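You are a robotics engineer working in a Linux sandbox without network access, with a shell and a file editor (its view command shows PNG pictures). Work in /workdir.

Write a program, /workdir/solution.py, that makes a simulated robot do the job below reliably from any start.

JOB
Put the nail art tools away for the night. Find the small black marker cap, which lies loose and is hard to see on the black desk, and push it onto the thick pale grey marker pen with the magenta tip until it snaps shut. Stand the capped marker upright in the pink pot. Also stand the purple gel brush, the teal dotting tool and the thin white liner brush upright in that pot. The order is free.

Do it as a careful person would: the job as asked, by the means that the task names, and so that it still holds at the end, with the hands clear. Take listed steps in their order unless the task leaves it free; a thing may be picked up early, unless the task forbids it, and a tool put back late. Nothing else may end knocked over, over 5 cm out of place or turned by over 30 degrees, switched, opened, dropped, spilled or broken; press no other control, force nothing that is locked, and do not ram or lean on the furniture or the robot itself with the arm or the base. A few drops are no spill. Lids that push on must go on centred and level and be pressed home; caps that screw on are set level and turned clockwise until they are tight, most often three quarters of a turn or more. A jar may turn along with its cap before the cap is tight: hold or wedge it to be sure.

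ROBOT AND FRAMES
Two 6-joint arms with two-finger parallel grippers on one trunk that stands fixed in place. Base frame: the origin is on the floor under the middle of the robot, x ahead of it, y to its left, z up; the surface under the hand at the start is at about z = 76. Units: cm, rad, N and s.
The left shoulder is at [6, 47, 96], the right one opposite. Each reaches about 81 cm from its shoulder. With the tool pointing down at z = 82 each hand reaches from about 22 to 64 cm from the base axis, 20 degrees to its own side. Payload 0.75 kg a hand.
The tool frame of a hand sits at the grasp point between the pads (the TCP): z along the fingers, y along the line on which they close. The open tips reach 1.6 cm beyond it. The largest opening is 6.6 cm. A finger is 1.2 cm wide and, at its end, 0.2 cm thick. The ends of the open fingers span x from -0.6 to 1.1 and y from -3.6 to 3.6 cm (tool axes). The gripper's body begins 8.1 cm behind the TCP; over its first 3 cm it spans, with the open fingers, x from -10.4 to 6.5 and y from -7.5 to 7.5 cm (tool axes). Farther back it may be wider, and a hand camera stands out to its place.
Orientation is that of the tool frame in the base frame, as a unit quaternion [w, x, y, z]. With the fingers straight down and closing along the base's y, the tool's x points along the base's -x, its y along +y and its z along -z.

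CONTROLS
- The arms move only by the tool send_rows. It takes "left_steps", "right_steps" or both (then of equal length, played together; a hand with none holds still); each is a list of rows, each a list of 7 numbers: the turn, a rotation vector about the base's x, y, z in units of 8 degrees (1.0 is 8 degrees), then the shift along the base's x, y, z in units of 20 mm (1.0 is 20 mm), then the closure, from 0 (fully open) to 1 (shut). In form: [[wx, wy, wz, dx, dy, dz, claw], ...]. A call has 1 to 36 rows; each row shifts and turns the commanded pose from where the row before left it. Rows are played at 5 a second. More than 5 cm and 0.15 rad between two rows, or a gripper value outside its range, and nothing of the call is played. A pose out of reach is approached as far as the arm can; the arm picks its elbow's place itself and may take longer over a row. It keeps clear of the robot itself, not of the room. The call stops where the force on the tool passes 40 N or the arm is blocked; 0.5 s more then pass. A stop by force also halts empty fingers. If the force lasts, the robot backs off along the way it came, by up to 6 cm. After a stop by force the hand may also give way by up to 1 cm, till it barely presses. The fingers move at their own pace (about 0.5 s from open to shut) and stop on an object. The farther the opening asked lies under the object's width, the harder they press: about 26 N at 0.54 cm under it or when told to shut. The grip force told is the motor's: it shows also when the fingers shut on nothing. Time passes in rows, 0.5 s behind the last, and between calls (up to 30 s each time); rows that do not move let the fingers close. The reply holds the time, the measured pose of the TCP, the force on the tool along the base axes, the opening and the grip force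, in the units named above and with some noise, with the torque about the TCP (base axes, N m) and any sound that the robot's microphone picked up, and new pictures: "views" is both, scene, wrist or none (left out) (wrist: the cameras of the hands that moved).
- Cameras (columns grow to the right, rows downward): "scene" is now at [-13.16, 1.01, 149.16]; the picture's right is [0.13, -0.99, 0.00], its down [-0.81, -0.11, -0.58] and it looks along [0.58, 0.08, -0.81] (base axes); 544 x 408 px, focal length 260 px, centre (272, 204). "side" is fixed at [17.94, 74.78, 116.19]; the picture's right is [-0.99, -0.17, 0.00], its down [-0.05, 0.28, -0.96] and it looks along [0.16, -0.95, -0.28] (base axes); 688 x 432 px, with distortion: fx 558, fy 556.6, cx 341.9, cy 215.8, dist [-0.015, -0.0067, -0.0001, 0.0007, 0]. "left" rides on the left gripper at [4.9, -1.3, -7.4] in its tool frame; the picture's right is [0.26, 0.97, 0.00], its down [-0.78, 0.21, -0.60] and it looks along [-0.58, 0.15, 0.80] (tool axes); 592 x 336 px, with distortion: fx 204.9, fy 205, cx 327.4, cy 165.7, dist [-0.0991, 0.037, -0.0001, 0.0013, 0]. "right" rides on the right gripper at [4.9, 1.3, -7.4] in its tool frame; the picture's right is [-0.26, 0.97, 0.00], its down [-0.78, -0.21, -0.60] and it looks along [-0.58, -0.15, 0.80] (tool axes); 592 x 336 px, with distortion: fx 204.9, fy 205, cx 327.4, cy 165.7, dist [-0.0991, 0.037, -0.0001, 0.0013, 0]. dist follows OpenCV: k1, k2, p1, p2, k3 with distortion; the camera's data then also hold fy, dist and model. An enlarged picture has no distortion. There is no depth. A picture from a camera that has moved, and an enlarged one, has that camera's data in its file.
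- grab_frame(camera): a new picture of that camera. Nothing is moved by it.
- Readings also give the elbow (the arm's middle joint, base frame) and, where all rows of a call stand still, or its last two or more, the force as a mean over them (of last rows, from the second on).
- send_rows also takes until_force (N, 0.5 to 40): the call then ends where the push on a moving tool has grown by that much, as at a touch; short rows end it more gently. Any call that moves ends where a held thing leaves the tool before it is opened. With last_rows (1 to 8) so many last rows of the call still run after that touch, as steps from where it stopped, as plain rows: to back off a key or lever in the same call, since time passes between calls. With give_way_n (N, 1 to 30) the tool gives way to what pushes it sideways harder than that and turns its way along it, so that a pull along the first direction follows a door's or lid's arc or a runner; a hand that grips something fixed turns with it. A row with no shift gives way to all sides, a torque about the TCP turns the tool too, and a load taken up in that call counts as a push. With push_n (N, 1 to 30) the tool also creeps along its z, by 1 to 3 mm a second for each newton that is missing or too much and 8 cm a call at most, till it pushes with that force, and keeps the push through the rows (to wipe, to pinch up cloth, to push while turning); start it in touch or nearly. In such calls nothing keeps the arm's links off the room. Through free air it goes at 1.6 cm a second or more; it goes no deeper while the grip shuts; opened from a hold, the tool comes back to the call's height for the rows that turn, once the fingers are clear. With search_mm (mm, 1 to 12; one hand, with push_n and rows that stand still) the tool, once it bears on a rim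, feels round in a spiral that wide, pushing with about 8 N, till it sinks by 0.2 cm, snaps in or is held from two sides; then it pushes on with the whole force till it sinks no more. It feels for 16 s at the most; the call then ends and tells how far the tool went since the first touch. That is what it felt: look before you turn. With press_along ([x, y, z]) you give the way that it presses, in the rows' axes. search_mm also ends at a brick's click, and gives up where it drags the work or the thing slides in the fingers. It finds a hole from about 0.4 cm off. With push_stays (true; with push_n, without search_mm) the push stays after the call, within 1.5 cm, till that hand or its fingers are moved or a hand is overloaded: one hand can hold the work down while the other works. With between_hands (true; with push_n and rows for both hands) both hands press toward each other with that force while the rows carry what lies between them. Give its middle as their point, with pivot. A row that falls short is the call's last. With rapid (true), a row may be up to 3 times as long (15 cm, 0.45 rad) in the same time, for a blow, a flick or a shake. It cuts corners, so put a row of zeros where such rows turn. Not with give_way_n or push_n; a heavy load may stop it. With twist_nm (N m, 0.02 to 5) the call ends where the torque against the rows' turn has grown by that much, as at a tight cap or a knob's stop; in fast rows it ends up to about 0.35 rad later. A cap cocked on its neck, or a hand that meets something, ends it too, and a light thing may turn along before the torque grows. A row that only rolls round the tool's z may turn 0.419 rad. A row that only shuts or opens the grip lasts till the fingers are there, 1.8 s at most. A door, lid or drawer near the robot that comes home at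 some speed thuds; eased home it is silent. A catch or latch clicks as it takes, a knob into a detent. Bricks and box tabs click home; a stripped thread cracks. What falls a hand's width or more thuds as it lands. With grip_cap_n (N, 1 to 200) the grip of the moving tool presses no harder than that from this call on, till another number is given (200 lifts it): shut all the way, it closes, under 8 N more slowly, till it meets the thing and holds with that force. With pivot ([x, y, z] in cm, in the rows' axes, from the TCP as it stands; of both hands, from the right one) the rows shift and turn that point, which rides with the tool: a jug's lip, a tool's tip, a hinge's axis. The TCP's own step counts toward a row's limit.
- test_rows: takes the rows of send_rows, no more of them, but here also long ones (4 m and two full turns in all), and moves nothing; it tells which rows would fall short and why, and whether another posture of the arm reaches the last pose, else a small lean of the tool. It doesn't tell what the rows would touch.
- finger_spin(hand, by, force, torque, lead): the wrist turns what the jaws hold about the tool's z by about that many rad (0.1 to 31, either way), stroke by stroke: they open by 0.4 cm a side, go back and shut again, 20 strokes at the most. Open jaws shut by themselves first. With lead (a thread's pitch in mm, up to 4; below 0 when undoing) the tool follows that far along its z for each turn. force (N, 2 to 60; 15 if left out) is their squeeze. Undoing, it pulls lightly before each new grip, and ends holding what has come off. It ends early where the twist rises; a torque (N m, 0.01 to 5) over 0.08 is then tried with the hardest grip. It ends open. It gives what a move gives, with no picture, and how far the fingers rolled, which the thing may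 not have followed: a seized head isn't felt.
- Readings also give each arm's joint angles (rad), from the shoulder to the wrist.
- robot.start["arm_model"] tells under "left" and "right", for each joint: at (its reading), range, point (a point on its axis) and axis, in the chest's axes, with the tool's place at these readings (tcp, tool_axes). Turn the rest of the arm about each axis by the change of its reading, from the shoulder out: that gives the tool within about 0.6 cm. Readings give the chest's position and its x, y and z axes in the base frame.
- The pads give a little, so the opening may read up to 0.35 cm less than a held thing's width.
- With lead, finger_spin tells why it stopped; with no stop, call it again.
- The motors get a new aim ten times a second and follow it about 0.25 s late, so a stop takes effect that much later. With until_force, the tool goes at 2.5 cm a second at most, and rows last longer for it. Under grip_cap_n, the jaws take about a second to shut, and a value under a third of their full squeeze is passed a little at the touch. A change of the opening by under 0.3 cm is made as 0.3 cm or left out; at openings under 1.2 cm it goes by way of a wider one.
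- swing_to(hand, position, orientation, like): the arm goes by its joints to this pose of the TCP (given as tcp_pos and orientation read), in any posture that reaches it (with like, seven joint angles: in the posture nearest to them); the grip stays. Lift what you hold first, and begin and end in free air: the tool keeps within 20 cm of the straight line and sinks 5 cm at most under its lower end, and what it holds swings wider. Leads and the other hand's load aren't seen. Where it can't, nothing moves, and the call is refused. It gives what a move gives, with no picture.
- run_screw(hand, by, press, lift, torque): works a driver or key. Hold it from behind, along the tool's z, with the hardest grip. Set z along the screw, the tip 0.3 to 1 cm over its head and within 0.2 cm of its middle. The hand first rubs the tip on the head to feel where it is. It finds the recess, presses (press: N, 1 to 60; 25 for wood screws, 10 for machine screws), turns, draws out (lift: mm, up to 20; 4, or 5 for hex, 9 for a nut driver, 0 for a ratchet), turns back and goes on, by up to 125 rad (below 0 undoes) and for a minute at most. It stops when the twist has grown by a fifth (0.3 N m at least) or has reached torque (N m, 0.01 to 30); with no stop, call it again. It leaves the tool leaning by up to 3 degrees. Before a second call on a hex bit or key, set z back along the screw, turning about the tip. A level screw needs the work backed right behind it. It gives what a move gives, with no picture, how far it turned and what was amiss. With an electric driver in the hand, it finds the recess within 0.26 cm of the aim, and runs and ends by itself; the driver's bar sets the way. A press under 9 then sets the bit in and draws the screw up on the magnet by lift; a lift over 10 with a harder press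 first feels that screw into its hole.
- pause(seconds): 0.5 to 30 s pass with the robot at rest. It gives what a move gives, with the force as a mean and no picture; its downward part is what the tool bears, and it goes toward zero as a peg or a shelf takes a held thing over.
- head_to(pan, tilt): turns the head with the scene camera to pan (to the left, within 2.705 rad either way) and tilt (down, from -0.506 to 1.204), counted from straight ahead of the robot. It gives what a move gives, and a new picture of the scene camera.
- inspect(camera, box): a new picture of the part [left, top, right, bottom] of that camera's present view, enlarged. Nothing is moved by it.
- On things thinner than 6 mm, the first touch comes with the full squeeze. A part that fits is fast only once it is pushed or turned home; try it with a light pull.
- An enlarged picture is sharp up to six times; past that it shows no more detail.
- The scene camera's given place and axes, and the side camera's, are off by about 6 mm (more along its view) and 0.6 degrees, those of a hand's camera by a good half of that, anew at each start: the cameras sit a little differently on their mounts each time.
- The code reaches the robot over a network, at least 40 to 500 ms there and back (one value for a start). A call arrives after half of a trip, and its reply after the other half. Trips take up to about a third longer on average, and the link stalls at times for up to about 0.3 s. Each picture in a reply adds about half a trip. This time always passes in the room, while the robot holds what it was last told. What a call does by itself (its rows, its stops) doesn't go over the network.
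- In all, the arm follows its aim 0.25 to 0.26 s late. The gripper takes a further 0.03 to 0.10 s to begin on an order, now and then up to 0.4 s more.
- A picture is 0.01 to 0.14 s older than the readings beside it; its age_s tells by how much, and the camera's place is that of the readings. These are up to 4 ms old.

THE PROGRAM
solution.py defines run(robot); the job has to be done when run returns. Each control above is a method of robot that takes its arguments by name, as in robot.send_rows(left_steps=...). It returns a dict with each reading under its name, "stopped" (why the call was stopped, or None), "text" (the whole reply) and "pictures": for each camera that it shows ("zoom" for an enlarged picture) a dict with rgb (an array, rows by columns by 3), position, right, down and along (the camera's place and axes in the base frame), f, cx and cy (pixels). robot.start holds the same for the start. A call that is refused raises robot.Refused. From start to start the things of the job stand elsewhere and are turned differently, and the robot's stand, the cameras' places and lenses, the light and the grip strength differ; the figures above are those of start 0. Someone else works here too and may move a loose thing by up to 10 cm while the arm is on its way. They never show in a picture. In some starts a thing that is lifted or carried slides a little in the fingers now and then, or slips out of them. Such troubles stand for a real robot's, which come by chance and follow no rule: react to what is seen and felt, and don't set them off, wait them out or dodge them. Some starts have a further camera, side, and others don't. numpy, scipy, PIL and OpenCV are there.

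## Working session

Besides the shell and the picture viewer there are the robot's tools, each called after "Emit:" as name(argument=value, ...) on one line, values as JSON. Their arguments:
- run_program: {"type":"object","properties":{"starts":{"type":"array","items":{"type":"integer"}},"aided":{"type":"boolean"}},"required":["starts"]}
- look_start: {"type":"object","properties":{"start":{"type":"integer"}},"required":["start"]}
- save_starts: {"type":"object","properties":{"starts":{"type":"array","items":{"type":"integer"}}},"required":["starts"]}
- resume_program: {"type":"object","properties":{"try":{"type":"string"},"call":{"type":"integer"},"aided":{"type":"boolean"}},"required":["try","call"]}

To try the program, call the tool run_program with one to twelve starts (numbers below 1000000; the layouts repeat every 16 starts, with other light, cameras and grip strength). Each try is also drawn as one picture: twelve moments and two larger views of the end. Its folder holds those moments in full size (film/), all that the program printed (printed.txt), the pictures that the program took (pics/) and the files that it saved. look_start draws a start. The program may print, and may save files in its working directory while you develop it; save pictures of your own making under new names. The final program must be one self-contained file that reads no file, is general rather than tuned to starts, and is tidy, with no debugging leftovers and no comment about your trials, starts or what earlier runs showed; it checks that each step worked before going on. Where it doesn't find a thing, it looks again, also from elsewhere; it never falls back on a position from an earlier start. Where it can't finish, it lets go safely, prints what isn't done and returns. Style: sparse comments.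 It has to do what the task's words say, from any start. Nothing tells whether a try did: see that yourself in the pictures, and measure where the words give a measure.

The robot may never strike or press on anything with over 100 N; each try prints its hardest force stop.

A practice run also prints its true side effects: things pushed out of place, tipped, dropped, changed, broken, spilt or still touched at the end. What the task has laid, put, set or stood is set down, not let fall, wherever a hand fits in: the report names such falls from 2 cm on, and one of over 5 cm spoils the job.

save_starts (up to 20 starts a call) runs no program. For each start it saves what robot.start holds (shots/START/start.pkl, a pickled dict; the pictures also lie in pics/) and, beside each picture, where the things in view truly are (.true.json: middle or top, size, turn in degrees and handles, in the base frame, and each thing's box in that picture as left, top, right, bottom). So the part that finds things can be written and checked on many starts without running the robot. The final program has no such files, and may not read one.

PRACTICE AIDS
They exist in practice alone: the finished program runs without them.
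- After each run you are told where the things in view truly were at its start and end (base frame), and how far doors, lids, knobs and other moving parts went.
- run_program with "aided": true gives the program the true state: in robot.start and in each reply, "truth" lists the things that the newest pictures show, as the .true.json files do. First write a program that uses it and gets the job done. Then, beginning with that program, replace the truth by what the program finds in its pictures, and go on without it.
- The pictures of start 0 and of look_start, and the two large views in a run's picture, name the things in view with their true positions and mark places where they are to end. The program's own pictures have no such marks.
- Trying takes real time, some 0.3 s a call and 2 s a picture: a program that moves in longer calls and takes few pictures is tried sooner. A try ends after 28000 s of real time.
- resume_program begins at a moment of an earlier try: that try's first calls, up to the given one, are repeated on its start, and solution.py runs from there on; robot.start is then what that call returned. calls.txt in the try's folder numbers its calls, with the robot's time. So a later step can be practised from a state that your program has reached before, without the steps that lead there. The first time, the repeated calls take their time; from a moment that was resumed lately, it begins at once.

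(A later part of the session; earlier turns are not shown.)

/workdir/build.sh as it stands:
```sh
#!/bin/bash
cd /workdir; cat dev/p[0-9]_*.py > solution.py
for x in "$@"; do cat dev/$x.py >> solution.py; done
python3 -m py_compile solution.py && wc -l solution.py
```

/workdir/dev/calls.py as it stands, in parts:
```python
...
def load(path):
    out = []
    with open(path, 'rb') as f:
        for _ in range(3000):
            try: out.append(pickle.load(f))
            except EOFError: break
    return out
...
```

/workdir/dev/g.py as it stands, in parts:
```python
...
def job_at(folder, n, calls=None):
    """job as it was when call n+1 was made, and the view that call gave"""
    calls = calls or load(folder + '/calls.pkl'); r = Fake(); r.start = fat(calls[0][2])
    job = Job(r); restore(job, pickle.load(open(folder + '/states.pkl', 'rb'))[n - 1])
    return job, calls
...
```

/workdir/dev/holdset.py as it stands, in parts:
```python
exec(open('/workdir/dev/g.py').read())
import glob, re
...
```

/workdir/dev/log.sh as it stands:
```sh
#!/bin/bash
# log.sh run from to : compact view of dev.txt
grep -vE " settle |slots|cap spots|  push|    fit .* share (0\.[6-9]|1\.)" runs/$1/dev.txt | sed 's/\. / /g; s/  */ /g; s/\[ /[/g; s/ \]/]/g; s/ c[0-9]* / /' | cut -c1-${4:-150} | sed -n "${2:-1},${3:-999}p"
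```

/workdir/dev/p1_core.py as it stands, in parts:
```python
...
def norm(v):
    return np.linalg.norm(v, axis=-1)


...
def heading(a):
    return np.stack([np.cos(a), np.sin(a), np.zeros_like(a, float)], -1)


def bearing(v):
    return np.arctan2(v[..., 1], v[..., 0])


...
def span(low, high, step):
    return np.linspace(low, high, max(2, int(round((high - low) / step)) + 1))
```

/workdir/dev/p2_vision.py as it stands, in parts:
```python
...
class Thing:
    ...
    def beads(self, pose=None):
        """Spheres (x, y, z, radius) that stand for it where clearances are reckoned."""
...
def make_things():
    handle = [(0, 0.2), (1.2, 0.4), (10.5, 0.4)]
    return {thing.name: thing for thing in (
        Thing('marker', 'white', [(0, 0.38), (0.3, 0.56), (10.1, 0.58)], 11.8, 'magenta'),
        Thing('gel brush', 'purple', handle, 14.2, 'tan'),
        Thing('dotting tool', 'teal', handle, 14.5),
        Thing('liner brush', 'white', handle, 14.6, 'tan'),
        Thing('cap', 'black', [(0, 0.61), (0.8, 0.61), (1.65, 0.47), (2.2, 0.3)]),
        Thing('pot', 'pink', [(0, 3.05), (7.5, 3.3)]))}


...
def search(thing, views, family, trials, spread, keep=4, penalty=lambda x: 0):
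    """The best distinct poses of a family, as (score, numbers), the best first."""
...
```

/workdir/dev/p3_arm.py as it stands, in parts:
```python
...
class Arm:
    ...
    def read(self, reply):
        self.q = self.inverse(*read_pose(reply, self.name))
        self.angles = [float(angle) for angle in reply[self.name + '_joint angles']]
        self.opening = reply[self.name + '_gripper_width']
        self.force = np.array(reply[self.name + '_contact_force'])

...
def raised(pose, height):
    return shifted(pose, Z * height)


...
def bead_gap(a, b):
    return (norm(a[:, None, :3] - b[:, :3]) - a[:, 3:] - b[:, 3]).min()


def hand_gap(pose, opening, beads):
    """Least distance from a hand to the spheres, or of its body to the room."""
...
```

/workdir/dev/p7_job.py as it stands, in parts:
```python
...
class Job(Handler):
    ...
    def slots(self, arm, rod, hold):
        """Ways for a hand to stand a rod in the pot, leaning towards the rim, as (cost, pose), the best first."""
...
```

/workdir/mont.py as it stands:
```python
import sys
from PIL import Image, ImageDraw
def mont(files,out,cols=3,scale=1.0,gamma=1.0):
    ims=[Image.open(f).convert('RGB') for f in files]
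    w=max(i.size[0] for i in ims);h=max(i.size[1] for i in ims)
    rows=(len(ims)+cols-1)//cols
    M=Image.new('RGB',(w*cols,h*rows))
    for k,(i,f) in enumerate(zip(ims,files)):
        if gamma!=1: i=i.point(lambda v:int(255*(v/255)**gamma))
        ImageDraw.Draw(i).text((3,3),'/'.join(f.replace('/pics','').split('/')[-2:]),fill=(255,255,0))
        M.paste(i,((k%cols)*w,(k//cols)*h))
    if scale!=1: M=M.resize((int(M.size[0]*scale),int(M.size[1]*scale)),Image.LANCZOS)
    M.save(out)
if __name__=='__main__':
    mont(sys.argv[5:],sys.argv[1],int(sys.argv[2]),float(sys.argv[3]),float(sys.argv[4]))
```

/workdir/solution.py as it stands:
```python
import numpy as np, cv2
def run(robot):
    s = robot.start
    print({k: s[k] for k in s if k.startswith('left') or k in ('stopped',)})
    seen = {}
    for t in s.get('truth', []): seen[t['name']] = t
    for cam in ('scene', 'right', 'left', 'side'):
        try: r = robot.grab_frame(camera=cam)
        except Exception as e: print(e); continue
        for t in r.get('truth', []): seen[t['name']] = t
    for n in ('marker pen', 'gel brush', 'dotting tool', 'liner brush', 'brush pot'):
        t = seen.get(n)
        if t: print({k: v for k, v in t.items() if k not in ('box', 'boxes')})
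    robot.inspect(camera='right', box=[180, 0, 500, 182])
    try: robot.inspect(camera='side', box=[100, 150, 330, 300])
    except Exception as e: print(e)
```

```bash
cd /workdir; ./build.sh state debug; cat dev/g.py; sed -n 175,540p dev/p2_vision.py
```

```text
1850 solution.py
import sys, pickle, numpy as np
sys.path.insert(0,'/workdir/dev'); from calls import load
np.set_printoptions(precision=2, suppress=True, linewidth=220)
exec(''.join(open(f'/workdir/dev/{p}.py').read() for p in('p1_core','p2_vision','p3_arm','p4_cal','p5_rig','p6_find','p7_job','state')))
def fat(r): return dict(r, pictures={k: dict(p, rgb=cv2.imdecode(p['rgb'], 1)) for k, p in r.get('pictures', {}).items()})
class Fake:
    class Refused(Exception): pass
def job_at(folder, n, calls=None):
    """job as it was when call n+1 was made, and the view that call gave"""
    calls = calls or load(folder + '/calls.pkl'); r = Fake(); r.start = fat(calls[0][2])
    job = Job(r); restore(job, pickle.load(open(folder + '/states.pkl', 'rb'))[n - 1])
    return job, calls
def view_at(job, calls, n):
    name, k, r = calls[n]; assert name == 'inspect'
    job.robot.inspect = lambda **_: fat(r)
    return job.picture({'left': job.arms[0], 'right': job.arms[1], 'scene': job.head}[k['camera']], k['box'])
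def overlay(v, thing, pose, gamma=.6):
    im = (255 * (np.clip(v.rgb, 0, 255) / 255) ** gamma).astype(np.uint8)[..., ::-1].copy(); e = Edges(v, thing, pose, .1)
    s, o, _ = outline(v, thing, pose)
    for p in v.project(pose[0] + np.outer(s, pose[1]) + o): cv2.circle(im, tuple(np.clip(p, -9, 999).astype(int).tolist()), 1, (0, 0, 255))
    for p, m in zip(e.pixels, e.misfit(pose)): cv2.circle(im, tuple(p.astype(int).tolist()), 1, (0, 255, 0) if abs(m) < 2.5 else (255, 128, 0))
    return im
# ---------------------------------------------------------------- finding things

def rod_score(view, rod, base, axis):
    """How well each pose puts the rod on a bar of its colour and width, with the right tip: (sum, weight)."""
    base, axis = base[:, None], axis[:, None]
    side = unit(np.cross(axis, base + axis * 5 - view.eye))
    slack = 0.15 * (axis[..., 2:] > 0.7)

    def value(colour, s, across=0.0):
        return view.value(colour, base + axis * np.array(s)[:, None] + side * across)

    def bar(colour, s, inner, outer):
        inner, outer = np.maximum(inner - slack, 0), outer + slack
        inside = np.minimum(value(colour, s, inner), value(colour, s, -inner))
        return inside - np.maximum(value(colour, s, outer), value(colour, s, -outer))

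    r, end = rod.radius, rod.body
    along = list(np.linspace(1.2, end - 0.5, 9))
    parts = [(along, bar(rod.colour, along, r - 0.2, r + 0.22)),
             ([-0.3], value(rod.colour, [0.4]) - value(rod.colour, [-0.45]))]
    if rod.name != 'marker':
        parts.append(([end + 0.9, end + 1.9], 1.5 * bar('white', [end + 0.9, end + 1.9], 0.05, 0.55)))
        if rod.colour != 'white':
            parts.append(([end + 0.3], value(rod.colour, [end - 0.5]) - value(rod.colour, [end + 0.5])))
        if rod.tip:
            parts.append(([13.5, 13.9], 2 * bar(rod.tip, [13.5, 13.9], 0, 0.5)))
    elif rod.tip == 'magenta':
        neck = end + np.linspace(0.3, 0.9, 5)
        parts.append((neck, 1.5 * bar(rod.tip, neck, 0.1, 0.8)))
    else:
        parts.append(([end + 0.3], value('white', [end - 0.5]) - value('white', [end + 0.5])))
        parts.append(([end + 0.8, end + 1.5], bar('black', [end + 0.8, end + 1.5], 0.2, 0.8)))
    stations = np.concatenate([s for s, _ in parts])
    seen = view.shows(base + axis * stations[:, None])
    scores = np.clip(np.concatenate([v for _, v in parts], 1), -0.2, 0.55) / 0.55
    return (scores * seen).sum(1), seen.sum(1)


def blob_score(view, thing, base, axis):
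    """How well each pose puts the outline of a squat thing on an edge of its colour: (sum, weight).

    The flat top of the standing cap is as light as the desk, so there the outline follows its near rim.
    """
    s, r = thing.profile.T
    step = max(0.09, 1.6 / view.scale(base[0])) * (2 if thing.radius > 2 else 1)
    sight = unit(base - view.eye)[:, None]
    side = unit(np.cross(axis[:, None], sight) + 1e-6)
    rise = np.cross(sight, side)
    slant, depth = dot(axis[:, None], rise)[..., None], dot(axis[:, None], sight)[..., None]
    u, v = heading(np.r_[np.arange(16) * np.pi / 8, 0, 0, 0, np.pi, np.pi, np.pi]).T[:2, None, :, None]
    width = np.hypot(u, v * depth) + 1e-6
    ring = (s * slant * v + r * width).argmax(2)[..., None]
    level = s[ring]
    level[:, 16:, 0] = np.tile([0.25, 0.45, 0.7], 2) * thing.body
    radius = np.interp(level, s, r)
    notch = np.where((thing.name == 'cap') & (level == thing.body) & (axis[:, None, 2:] > 0.7), -1, 1)
    edge = base[:, None] + level * axis[:, None] + radius * notch * (u * side + v * depth ** 2 * rise) / width
    out = (u * side + v * rise) * step
    inner = view.value(thing.colour, edge - out)
    if thing.name == 'cap':
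        core = base[:, None] + axis[:, None] * thing.body * np.array([[0.25], [0.45], [0.65]])
        inner = np.minimum(inner, view.value(thing.colour, core).min(1, keepdims=True) + 0.15)
    seen = view.shows(edge + out, thing.colour)
    scores = np.clip(inner - view.value(thing.colour, edge + out), -0.3, 0.4) / 0.4
    return (scores * seen).sum(1), seen.sum(1)


def evidence(thing, views, poses):
    base, axis = np.broadcast_arrays(*(np.atleast_2d(p) for p in poses))
    scorer = rod_score if thing.is_rod else blob_score
    return np.sum([scorer(view, thing, base, axis) for view in views], 0)


def match(thing, views, poses):
    """Score of each pose, 1 at best; poses that are mostly hidden score low."""
    total, weight = evidence(thing, views, poses)
    return total / np.maximum(weight + len(views) ** 0.5, (9 if thing.is_rod else 17) * len(views) ** 0.5)


def missing(thing, views):
    """Whether the views show a thing's place, and show that it is not there."""
    total, weight = evidence(thing, views, thing.pose)[:, 0]
    return weight > 6 and total < 0.35 * weight


def climb(score, start, spread, rounds=6, count=90):
    """Random search with a shrinking spread for the best score near a start."""
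    rng = np.random.default_rng(0)
    best, spread = np.array(start, float), np.array(spread, float)
    for k in range(rounds):
        trials = best + rng.normal(size=(count, len(best))) * spread * 0.62 ** k
        trials[0] = best
        scores = score(trials)
        best = trials[scores.argmax()]
    return best, scores.max()


def search(thing, views, family, trials, spread, keep=4, penalty=lambda x: 0):
    """The best distinct poses of a family, as (score, numbers), the best first."""
    def score(x):
        return match(thing, views, family(x)) - penalty(x)

    if not len(trials):
        return []
    scores = np.concatenate([score(part) for part in np.array_split(trials, len(trials) // 4000 + 1)])
    found = []
    for _ in range(keep):
        start = trials[scores.argmax()]
        x, value = climb(score, start, spread)
        found.append((value, x))
        scores[norm((trials - start) / spread) < 6] = -9
    return sorted(found, key=lambda item: -item[0])


def desk_trials(thing, views, centre, reach, lying):
    """Poses worth trying on the desk around a centre: those at the spots that look most like the thing."""
    step = 0.2 if thing.length < 3 else 0.3
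    around = thing.radius * 1.3 + 0.6
    xs, ys = (span(max(c - reach, low) - around, min(c + reach, high) + around, step) for c, (low, high) in zip(centre, DESK_AREA))
    points = grid(xs, ys, [DESK + (thing.radius if lying else thing.body * 0.35)])
    ring = (heading(np.arange(12) * np.pi / 6)[:, :2] * around / step).round().astype(int)
    total, count = 0, 0.5
    for view in views:
        seen = view.shows(points, thing.colour).reshape(len(xs), -1)
        value = ndimage.uniform_filter(view.value(thing.colour, points).reshape(seen.shape), 3 if step < 0.3 else 1)
        rises = [np.clip(value - np.roll(value, shift, (0, 1)), -0.5, 0.4) * np.roll(seen, shift, (0, 1)) for shift in ring]
        total, count = total + np.mean(rises, 0) * seen, count + seen
    rim = ring.max()
    contrast = np.pad((total / count)[rim:-rim, rim:-rim], rim)
    contrast = (contrast * (ndimage.maximum_filter(contrast, 3) - contrast < 0.04)).ravel()
    best = np.argsort(-contrast)[:400]
    points = points[best[contrast[best] > 0.03], :2]
    if not lying:
        return points
    angles = np.arange(0, 2 * np.pi, np.pi / (45 if thing.is_rod else 8))
    return np.c_[np.repeat(points, len(angles), 0), np.tile(angles, len(points))]


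# ---------------------------------------------------------------- measuring things

def outline(view, thing, pose, count=44):
    """Points on the silhouette as (distance along the axis, offset from it), and their image normals."""
    base, axis = pose
    spokes = heading(np.arange(32) * np.pi / 16) @ frame(axis, view.eye - base + 1e-4).T
    s = np.repeat(thing.profile[:, 0], 32)
    offsets = np.concatenate([spokes * r for r in thing.profile[:, 1]])
    pixels = view.project(base + np.outer(s, axis) + offsets)
    hull = cv2.convexHull(pixels.astype(np.float32), returnPoints=False)[:, 0]
    after = np.roll(hull, -1)
    sides = pixels[after] - pixels[hull]
    weights = norm(sides) + 0.25 * norm(sides).mean()
    run = (np.arange(count) + 0.5) / count * weights.sum()
    k = np.searchsorted(np.cumsum(weights), run)
    t = 1 - (np.cumsum(weights)[k] - run) / weights[k]
    s = s[hull[k]] * (1 - t) + s[after[k]] * t
    offsets = offsets[hull[k]] * (1 - t[:, None]) + offsets[after[k]] * t[:, None]
    normals = unit(sides[k, ::-1] * [1, -1])
    return s, offsets, normals * np.sign(dot(normals, pixels[hull[k]] - pixels[hull].mean(0)))[:, None]


def find_edges(view, colour, pixels, normals, reach):
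    """Where the signal falls most along each normal, and which of these edges are clear."""
    steps = np.arange(-np.ceil(reach) - 3, np.ceil(reach) + 3.1, 0.5)
    lines = pixels[:, None] + steps[:, None] * normals[:, None]
    along = normals[:, None, ::-1] * [1, -1]
    profile = np.mean([view.sample(colour, lines + along * d) for d in (-1.5, 0, 1.5)], 0)
    fall = -ndimage.gaussian_filter1d(profile, 2, axis=1, order=1, mode='nearest') * 7
    k = (fall * (1 - 0.4 * (steps / steps[-1]) ** 2))[:, 4:-4].argmax(1) + 4
    rows = np.arange(len(k))
    before, peak, after = fall[rows, k - 1], fall[rows, k], fall[rows, k + 1]
    shift = steps[k] + 0.5 * np.clip((after - before) / np.maximum(4 * peak - 2 * before - 2 * after, 1e-6), -1, 1)
    return pixels + shift[:, None] * normals, (peak > 0.12) & (k > 4) & (k < len(steps) - 5)


def near_arc(view, centre, axis, radius, angles):
    """Offsets along the near side of a circle around an axis, and their image normals, which point along the axis."""
    facing, side, _ = frame(axis, view.eye - centre).T
    offsets = (np.outer(np.cos(angles), facing) + np.outer(np.sin(angles), side)) * radius
    normals = unit(np.gradient(view.project(centre + offsets), axis=0)[:, ::-1] * [1, -1])
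    return offsets, normals * np.sign(normals @ (view.project(centre + axis * 0.1) - view.project(centre)))[:, None]


def flanks(view, centre, axis, radii):
    """Offsets to both sides of an axis for each radius, and their image normals."""
    side, middle = frame(axis, view.eye - centre)[:, 1], view.project(centre)
    across = unit(view.project(centre + axis * 0.1) - middle)[::-1] * [1, -1]
    across *= np.sign(across @ (view.project(centre + side * 0.1) - middle))
    return np.outer(np.kron(radii, [1, -1]), side), np.outer([1, -1] * len(radii), across)


def body_lines(view, thing, pose):
    """Where a thing has edges, as groups of (colour, distances along its axis, offsets from it, outward normals)."""
    base, axis = pose
    s, offsets, normals = outline(view, thing, pose)
    top = s > thing.body - 1e-3
    if thing.name == 'pot':
        return [(colour, s[part], offsets[part], normals[part]) for colour, part in (('pink', ~top), ('rim', top)) if part.any()]
    if thing.name == 'cap':
        if axis[2] > 0.7 and view.eye[2] > base[2] + thing.body:
            offsets[top] *= -1
        return [(thing.colour, s, offsets, normals)]
    keep, seam, fan = s < thing.body - 0.15, base + axis * thing.body, span(-0.45, 0.45, 0.3)
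    lines = [(thing.colour, s[keep], offsets[keep], normals[keep])]
    if thing.tip == 'magenta':
        offsets, normals = near_arc(view, seam, axis, thing.radius if (view.eye - seam) @ axis < 0 else NECK, fan)
        lines += [('magenta', np.full(4, thing.body), offsets, -normals),
                  ('magenta', thing.body + np.repeat([0.35, 0.6, 1.5], 2), *flanks(view, seam, axis, [NECK, NECK, 0.09]))]
    elif thing.colour != 'white' or thing.tip == 'black':
        lines += [(thing.colour, np.full(4, thing.body), *near_arc(view, seam, axis, thing.radius, fan))]
    else:
        root = base + axis * HAIR_ROOT
        offsets, normals = near_arc(view, root, axis, HAIR, fan)
        lines += [('tan', np.full(4, HAIR_ROOT), offsets, -normals), ('tan', np.full(4, thing.length), offsets / 2, normals),
                  ('tan', HAIR_ROOT + np.repeat([0.3, 0.6, 0.9], 2), *flanks(view, root, axis, [HAIR] * 3))]
    return lines


def neck_lines(view, marker, pose):
    """The foot and the flanks of the marker's neck."""
    seam, heights = pose[0] + pose[1] * marker.body, span(0.1, 0.6, 0.1)
    offsets, normals = near_arc(view, seam, pose[1], NECK, span(-1.4, 1.4, 0.1))
    return [('magenta', np.full(len(offsets), marker.body), offsets, -normals),
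            ('magenta', marker.body + np.repeat(heights, 2), *flanks(view, seam, pose[1], np.full(len(heights), NECK)))]


def rim_lines(seat, view, cap, pose):
    """The rim of the cap's mouth where it hides the neck of the marker."""
    offsets, normals = near_arc(view, *pose, CAP_MOUTH, span(-1.2, 1.2, 0.1))
    aside = abs((pose[0] + offsets - seat) @ frame(pose[1], view.eye - pose[0])[:, 1])
    keep = aside <= max(0.33, aside.min())
    return [('magenta', np.zeros(keep.sum()), offsets[keep], normals[keep])]


class Edges:
    """Edges of one thing as measured in one view."""

    def __init__(self, view, thing, pose, reach, lines=body_lines):
        self.view, self.thing = view, thing
        base, axis = pose
        parts = []
        for colour, s, offsets, normals in lines(view, thing, pose):
            points = base + np.outer(s, axis) + offsets
            scale = view.scale(base + axis * (thing.body / 2 if lines is body_lines else s[0]))
            found, clear = find_edges(view, colour, view.project(points), normals, max(reach * scale, 1.5))
            shown = view.shows(points, colour) & view.shows(points + normals @ view.axes[:, :2].T * 3 / scale, colour)
            parts.append((s, offsets, normals, found, clear & shown, shown))
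        s, offsets, normals, found, clear, shown = (np.concatenate(p) for p in zip(*parts))
        self.s, self.offsets, self.normals, self.pixels = s[clear], offsets[clear], normals[clear], found[clear]
        self.noise, self.expected = (0.5 + 0.015 * scale) * (1 if lines is body_lines else 0.55), shown.sum()

    def misfit(self, pose):
        points = pose[0] + np.outer(self.s, pose[1]) + self.offsets
        return dot(self.view.project(points) - self.pixels, self.normals) / self.noise

    def agreeing(self, pose):
        return int((abs(self.misfit(pose)) < 2.5).sum())


def soften(misfit):
    """Residuals whose squares make a cost that all but ignores outliers."""
    return np.sign(misfit) * 1.5 * np.sqrt(np.log1p((misfit / 1.5) ** 2))


def fit(thing, views, family, start, spread, reaches=(0.25, 0.12, 0.07), drifting=()):
    """Refine a pose of a family on the edges in the views: its numbers, and the share of edges that agree.

    The aim of the drifting views is corrected along with it.
    """
    def numbers(z):
        for view, drift in zip(drifting, z[len(start):].reshape(-1, 2)):
            view.drift = 0.005 * drift
        return start + z[:len(start)] * spread

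    z = np.zeros(len(start) + 2 * len(drifting))
    for reach in reaches:
        pose = family(numbers(z))
        edges = [Edges(view, thing, pose, reach) for view in views]

        def residuals(z):
            pose = family(numbers(z))
            return np.concatenate([soften(e.misfit(pose) * min(1, 0.1 / reach)) for e in edges] + [z])

        z = least_squares(residuals, z, max_nfev=20).x
    x = numbers(z)
    return x, sum(e.agreeing(family(x)) for e in edges) / (sum(e.expected for e in edges) + 3)


def mouth_offset(cap, marker, rotation, views):
    """How far the mouth of the held cap is from its seat on the marker, or None where the views don't tell.

    The first view is from the hand that holds the marker, the second from the one, so turned, that holds the cap.
    """
    spread = np.array([0.25, 0.25, 0.2, 0.2, 0.05, 0.2, 0.03, 0.03])

    def poses(z):
        x = z * spread
        views[0].drift = x[6:]
        return shifted(marker.pose, x[:3]), shifted(cap.pose, rotation @ x[3:6])

    z = np.zeros(len(spread))
    for reach in (0.45, 0.3, 0.2, 0.1, 0.06):
        below, above = poses(z)
        rim = functools.partial(rim_lines, below[0] + below[1] * marker.body)
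        pairs = [(Edges(view, marker, below, reach, neck_lines), Edges(view, cap, above, reach, rim)) for view in views]

        def residuals(z):
            both = poses(z)
            return np.concatenate([soften(e.misfit(pose) * 0.06 / reach) for pair in pairs for e, pose in zip(pair, both)] + [z])

        z = least_squares(residuals, z, max_nfev=20).x
    below, above = poses(z)
    if pairs[1][0].agreeing(below) > 12 and pairs[1][1].agreeing(above) > 4:
        return above[0] - below[0] - below[1] * marker.body


def spot(thing, views, centre, reach, keep=4):
    """Search the desk around a centre for a thing: (score, pose) of the likeliest places, the best first.

    One view cannot tell a standing cap from a lying one, so then it is taken to rest as it did.
    """
    postures, found = [thing.is_rod], []
    if thing.name == 'cap':
        postures = [False, True] if len(views) > 1 or thing.base is None else [thing.axis[2] < 0.7]
    for lying in postures:
        family = thing.lying if lying else thing.standing
        spread = np.array([0.3, 0.3, 0.5 / thing.length] if lying else [0.15 * thing.radius + 0.1] * 2)
        handicap = 0.06 if lying and not thing.is_rod else 0
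        trials = desk_trials(thing, views, centre, reach, lying)
        found += [(score - handicap, family(x)) for score, x in search(thing, views, family, trials, spread, keep)]
    return sorted(found, key=lambda item: -item[0])


def spot_in_pot(rod, pot, views):
    """Search the pot for a rod: (score, pose) of the likeliest ways for it to stand there, the best first."""
    def family(x):
        butt, mouth = (pot.base + x[..., k:k + 2] @ [X, Y] + Z * height for k, height in ((0, POT_FLOOR), (2, pot.length)))
        return butt, unit(mouth - butt)

    def strayed(x):
        if rod.state != 'potted':
            return 0
        butt, mouth = (rod.at(np.array([0, pot.length])) - pot.base)[:, :2]
        return np.minimum(0.2 * norm(x[..., :2] - butt), 0.2) + np.minimum(0.025 * norm(x[..., 2:] - mouth) ** 2, 0.07)

    trials = grid(span(-2.5, 2.5, 0.5), span(-2.5, 2.5, 0.5), np.arange(48) * np.pi / 24)
    trials = trials[norm(trials[:, :2]) < 2.6]
    trials = np.c_[trials[:, :2], heading(trials[:, 2])[:, :2] * (POT_MOUTH - rod.radius)]
    found = search(rod, views, family, trials, np.array([0.4, 0.4, 0.25, 0.25]), penalty=strayed)
    return [(score + strayed(x), family(x)) for score, x in found]


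def fit_on_desk(thing, views, pose, doubt=0.4, drifting=()):
    """Refine where a thing rests on the desk: (share of its edges that agree, pose)."""
    family, x = thing.on_desk(pose)
    x, share = fit(thing, views, family, x, np.array([doubt, doubt, 0.8 * doubt / thing.length])[:len(x)], drifting=drifting)
    return share, family(x)


def measure(thing, views, doubt=0.4):
    """Correct a thing's place from the views; tell whether they bear it out."""
    share, pose = fit_on_desk(thing, views, thing.pose, doubt)
    if share > 0.45:
        thing.pose = pose
    return share > 0.45
```

```bash
cd /workdir; cat > /tmp/t1.py <<'EOF'
exec(open('/workdir/dev/g.py').read())
folder='runs/024_start48'
calls=load(folder+'/calls.pkl'); st=pickle.load(open(folder+'/states.pkl','rb'))
n=max(k for k,s in st.items() if s['arms'][0]['load']=='liner brush' or s['arms'][1]['load']=='liner brush')
job,_=job_at(folder,n,calls)
print([ (a.load and a.load.name, a.hold) for a in job.arms])
hold=[a.hold for a in job.arms if a.load][0]
def put(name,mid,az,tilt):
    t=job.things[name]; ax=heading(np.radians(az))*np.sin(np.radians(tilt))+Z*np.cos(np.radians(tilt)); t.pose=(np.array(mid)-ax*({'marker':11.8}.get(name,t.length))/2,ax); t.state='potted'; print(name,t.base,t.at(t.length))
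put('marker',[54.6,2.2,82.3],0,11); put('gel brush',[51.0,.5,83.2],227,19); put('dotting tool',[52,4.6,83.5],104,14)
rod=job.things['liner brush']
company=np.concatenate([o.beads() for o in job.rods if o is not rod])
for arm in job.arms:
    r=job.slots(arm,rod,hold); print(arm.name,len(r))
    for c,pose in r[:8]:
        ax=pose[1]@hold[1]
        print(f'{c:.2f} out {np.degrees(bearing(ax)):.0f} point {np.degrees(bearing(pose[1][:,2])):.0f} gap', round(min(hand_gap(raised(pose,h),1.8,company) for h in span(0,8.5,.5)),2), 'own', round(bead_gap(rod.beads((pose[0]+pose[1]@hold[0],ax)),company),2))
EOF
timeout 300 python3 /tmp/t1.py; dev/log.sh 024_start48 | grep -E "in_pot|Setback|TROUBLE"; grep slots runs/024_start48/dev.txt | cut -c1-140; grep -h "locate_in_pot" runs/02[24]_*/dev.txt | sed 's/\. / /g; s/  */ /g; s/\[ /[/g; s/ \]/]/g' | awk '{print}' | cut -c1-190 | head -0
```

```text
[('liner brush', (array([-8.1 ,  0.02,  5.5 ]), array([ 0.91, -0.  , -0.41]))), (None, (array([ 0.56, -0.  ,  1.87]), array([-0.39, -0.  , -0.92])))]
marker [53.47  2.2  76.51] [55.82  2.2  88.58]
gel brush [52.58  2.19 76.49] [49.42 -1.19 89.91]
dotting tool [52.42  2.9  76.47] [51.58  6.3  90.53]
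left 161
5.04 out 140 point 7 gap 1.12 own 0.13
5.45 out 140 point -2 gap 0.87 own 0.13
6.10 out 160 point 9 gap 0.73 own 0.05
6.19 out 140 point -11 gap 0.62 own 0.13
6.35 out 140 point 17 gap 0.6 own 0.13
6.44 out 160 point -1 gap 0.58 own 0.05
6.45 out 160 point -20 gap 0.55 own 0.05
6.51 out 160 point -10 gap 1.12 own 0.03
right 135
4.23 out -60 point 82 gap 0.98 own 0.33
4.33 out -60 point 73 gap 0.66 own 0.33
5.18 out -40 point 83 gap 1.32 own 0.09
5.21 out 140 point 7 gap 1.12 own 0.13
5.78 out 140 point 17 gap 0.6 own 0.13
5.99 out 160 point 18 gap 0.52 own 0.05
5.99 out -80 point 81 gap 0.57 own 0.25
6.01 out 160 point 9 gap 0.73 own 0.05
[47-54] take TROUBLE the marker is not under the hand
[140-140] t307 locate_in_pot True [0.44 0.59] marker [54.26 2.24 82.54] ax [0.19 -0.01 0.98] d [-0.34 -0.06 0.24] tilt 11 butt [0.76 0.07] lean 11
[183-183] t392 locate_in_pot True [0.6 0.62] marker [54.23 2.24 82.47] ax [0.24 0.04 0.97] d [-0.37 -0.06 0.17] tilt 11 butt [0.43 -0.23] lean 14
[183-183] t392 locate_in_pot True [0.83 0.63] gel brush [51.36 4.34 83.39] ax [-0.1 0.22 0.97] d [-0.34 -0.06 0.09] tilt 15 butt [-0.26 0.54] lean 14
[214-214] t455 locate_in_pot True [0.57 0.54] marker [54.36 2.14 82.44] ax [0.26 0.03 0.97] d [-0.24 -0.16 0.14] tilt 11 butt [0.42 -0.24] lean 15
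[214-214] t455 locate_in_pot True [0.82 0.63] gel brush [51.38 4.3 83.38] ax [-0.1 0.23 0.97] d [-0.32 -0.1 0.08] tilt 15 butt [-0.25 0.49] lean 14
[214-214] t455 locate_in_pot True [0.67 0.69] dotting tool [51.94 -0.31 83.55] ax [-0.04 -0.23 0.97] d [-0.26 -0.01 0.05] tilt 14 butt [-0.11 -0.85] l
[244-244] t515 locate_in_pot True [0.59 0.78] marker [54.2 2.12 82.48] ax [0.23 0.02 0.97] d [-0.4 -0.18 0.18] tilt 11 butt [0.42 -0.25] lean 14
[244-244] t515 locate_in_pot True [0.83 0.61] gel brush [51.35 4.33 83.36] ax [-0.1 0.23 0.97] d [-0.35 -0.07 0.06] tilt 15 butt [-0.24 0.46] lean 15
[244-244] t515 locate_in_pot True [0.7 0.63] dotting tool [51.85 -0.24 83.56] ax [-0.05 -0.22 0.97] d [-0.35 0.06 0.06] tilt 14 butt [-0.1 -0.85] lean
[244-244] t515 locate_in_pot True [0.5 0.49] liner brush [49.44 1.74 83.73] ax [-0.12 0.07 0.99] d [-0.76 0.24 0.23] tilt 15 butt [-1.99 -0.96] lean 8
[47-47] t138 c1 slots left 158 cost 3.6 point [ 0.8  -0.16 -0.58] axis [ 0.18 -0.    0.98]
[47-47] t138 c0 slots right 129 cost 3.9 point [ 0.22  0.85 -0.47] axis [0.18 0.   0.98]
[59-59] t165 c1 slots left 158 cost 2.5 point [ 0.81  0.   -0.58] axis [ 0.18 -0.    0.98]
[59-59] t165 c1 slots right 130 cost 3.9 point [ 0.22  0.85 -0.47] axis [0.18 0.   0.98]
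[120-120] t269 c1 slots left 161 cost 2.2 point [ 0.78  0.   -0.62] axis [0.18 0.   0.98]
[143-143] t314 c1 slots left 92 cost 4.8 point [ 0.22 -0.92 -0.31] axis [-0.16 -0.13  0.98]
[143-143] t314 c1 slots right 97 cost 4.6 point [ 0.84  0.41 -0.35] axis [-0.04  0.2   0.98]
[157-157] t338 c0 slots left 92 cost 4.8 point [ 0.22 -0.93 -0.31] axis [-0.16 -0.13  0.98]
[163-163] t350 c1 slots left 160 cost 4.1 point [ 0.93 -0.07 -0.36] axis [-0.04  0.2   0.98]
[185-185] t398 c1 slots left 111 cost 5.0 point [ 0.95 -0.11 -0.29] axis [-0.04 -0.2   0.98]
[185-185] t398 c0 slots right 77 cost 7.3 point [ 0.95 -0.11 -0.28] axis [ 0.04 -0.2   0.98]
[195-195] t418 c0 slots left 112 cost 5.0 point [ 0.95 -0.11 -0.29] axis [-0.04 -0.2   0.98]
[216-216] t460 c0 slots left 157 cost 5.4 point [ 0.86 -0.45 -0.24] axis [-0.19 -0.07  0.98]
[226-226] t479 c1 slots left 157 cost 5.0 point [ 0.86 -0.45 -0.25] axis [-0.19 -0.07  0.98]
```

```bash
cd /workdir; cat > /tmp/t2.py <<'EOF'
import re,glob,numpy as np
rows=[]
for f in sorted(glob.glob('runs/02[0-4]_*/dev.txt')):
    potd=np.zeros(3)
    for l in open(f):
        v=lambda s: np.array([float(x) for x in s.split()])
        m=re.search(r'locate True .* pot \[.*?\] ax \[.*?\] d \[(.*?)\]',l)
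        if m: potd=v(m[1])
        m=re.search(r'^\[(\d+).*locate_in_pot True \[(.*?)\] (\w+).*? d \[(.*?)\] tilt (\d+) butt \[(.*?)\] lean (\d+)',l)
        if m: rows.append((f[5:16],m[1],m[3],v(m[2]),np.linalg.norm((v(m[4])-potd)[:2]),int(m[5]),int(m[7])))
        m=re.search(r'^\[(\d+).*locate_in_pot False \[(.*?)\] (\w+)',l)
        if m: rows.append((f[5:16],m[1],m[3],v(m[2]),np.nan,0,0))
for n in('marker','gel','dotting','liner'):
    e=np.array([r[4] for r in rows if r[2]==n]); print(n,len(e),'fail',np.isnan(e).sum(),np.nanpercentile(e,[50,80,90,95,100]).round(2))
for r in rows:
    if r[2]!='liner' and not r[4]<0.55: print(r)
import collections
t=collections.defaultdict(list)
for r in rows: t[r[2]].append(r[5])
for k in t: print(k,np.bincount(t[k]).nonzero()[0],np.bincount(t[k])[np.bincount(t[k]).nonzero()[0]])
EOF
python3 /tmp/t2.py
```

```text
marker 67 fail 1 [0.26 0.47 0.64 0.72 0.81]
gel 50 fail 0 [0.12 0.18 0.22 0.32 0.46]
dotting 32 fail 0 [0.12 0.18 0.34 0.36 0.39]
liner 19 fail 2 [0.3  0.47 1.01 2.18 4.07]
('021_start17', '138', 'marker', array([0.7 , 0.67]), np.float64(0.5554277630799528), 15, 27)
('021_start17', '168', 'marker', array([0.63, 0.55]), np.float64(0.6694027188471825), 15, 25)
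('021_start17', '197', 'marker', array([0.77, 0.56]), np.float64(0.7668767828015136), 13, 25)
('021_start17', '225', 'marker', array([0.75, 0.55]), np.float64(0.8130190649671138), 13, 25)
('021_start30', '301', 'marker', array([0.7 , 0.68]), np.float64(0.5941380311005179), 17, 29)
('021_start30', '355', 'marker', array([0.72, 0.68]), np.float64(0.563205113613149), 17, 29)
('021_start31', '239', 'marker', array([0.7, 0.4]), nan, 0, 0)
('022_start31', '192', 'marker', array([0.49, 0.56]), np.float64(0.6403124237432849), 13, 25)
('022_start31', '224', 'marker', array([0.6 , 0.46]), np.float64(0.7940403012442125), 13, 23)
('022_start31', '266', 'marker', array([0.59, 0.46]), np.float64(0.7316419889536139), 13, 24)
('024_start53', '159', 'marker', array([0.39, 0.58]), np.float64(0.6403124237432849), 13, 26)
('024_start53', '206', 'marker', array([0.5 , 0.38]), np.float64(0.6691038783328042), 12, 26)
marker [ 0 11 12 13 14 15 16 17] [ 1  8 21 16  4  9  3  5]
gel [12 13 14 15 19] [ 3 12 15 17  3]
dotting [12 13 14 15 16 17 18] [ 3  9 10  5  2  2  1]
liner [ 0 12 13 14 15 16] [2 2 4 4 3 4]
```

```bash
cd /workdir; P=runs/023_start48/pics; python3 mont.py v/m.png 3 0.66 0.7 $P/180_zoom.png $P/186_zoom.png $P/187_zoom.png $P/193_zoom.png $P/194_zoom.png $P/195_zoom.png $P/237_zoom.png $P/238_zoom.png $P/239_zoom.png
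```

```text
(no output)
```

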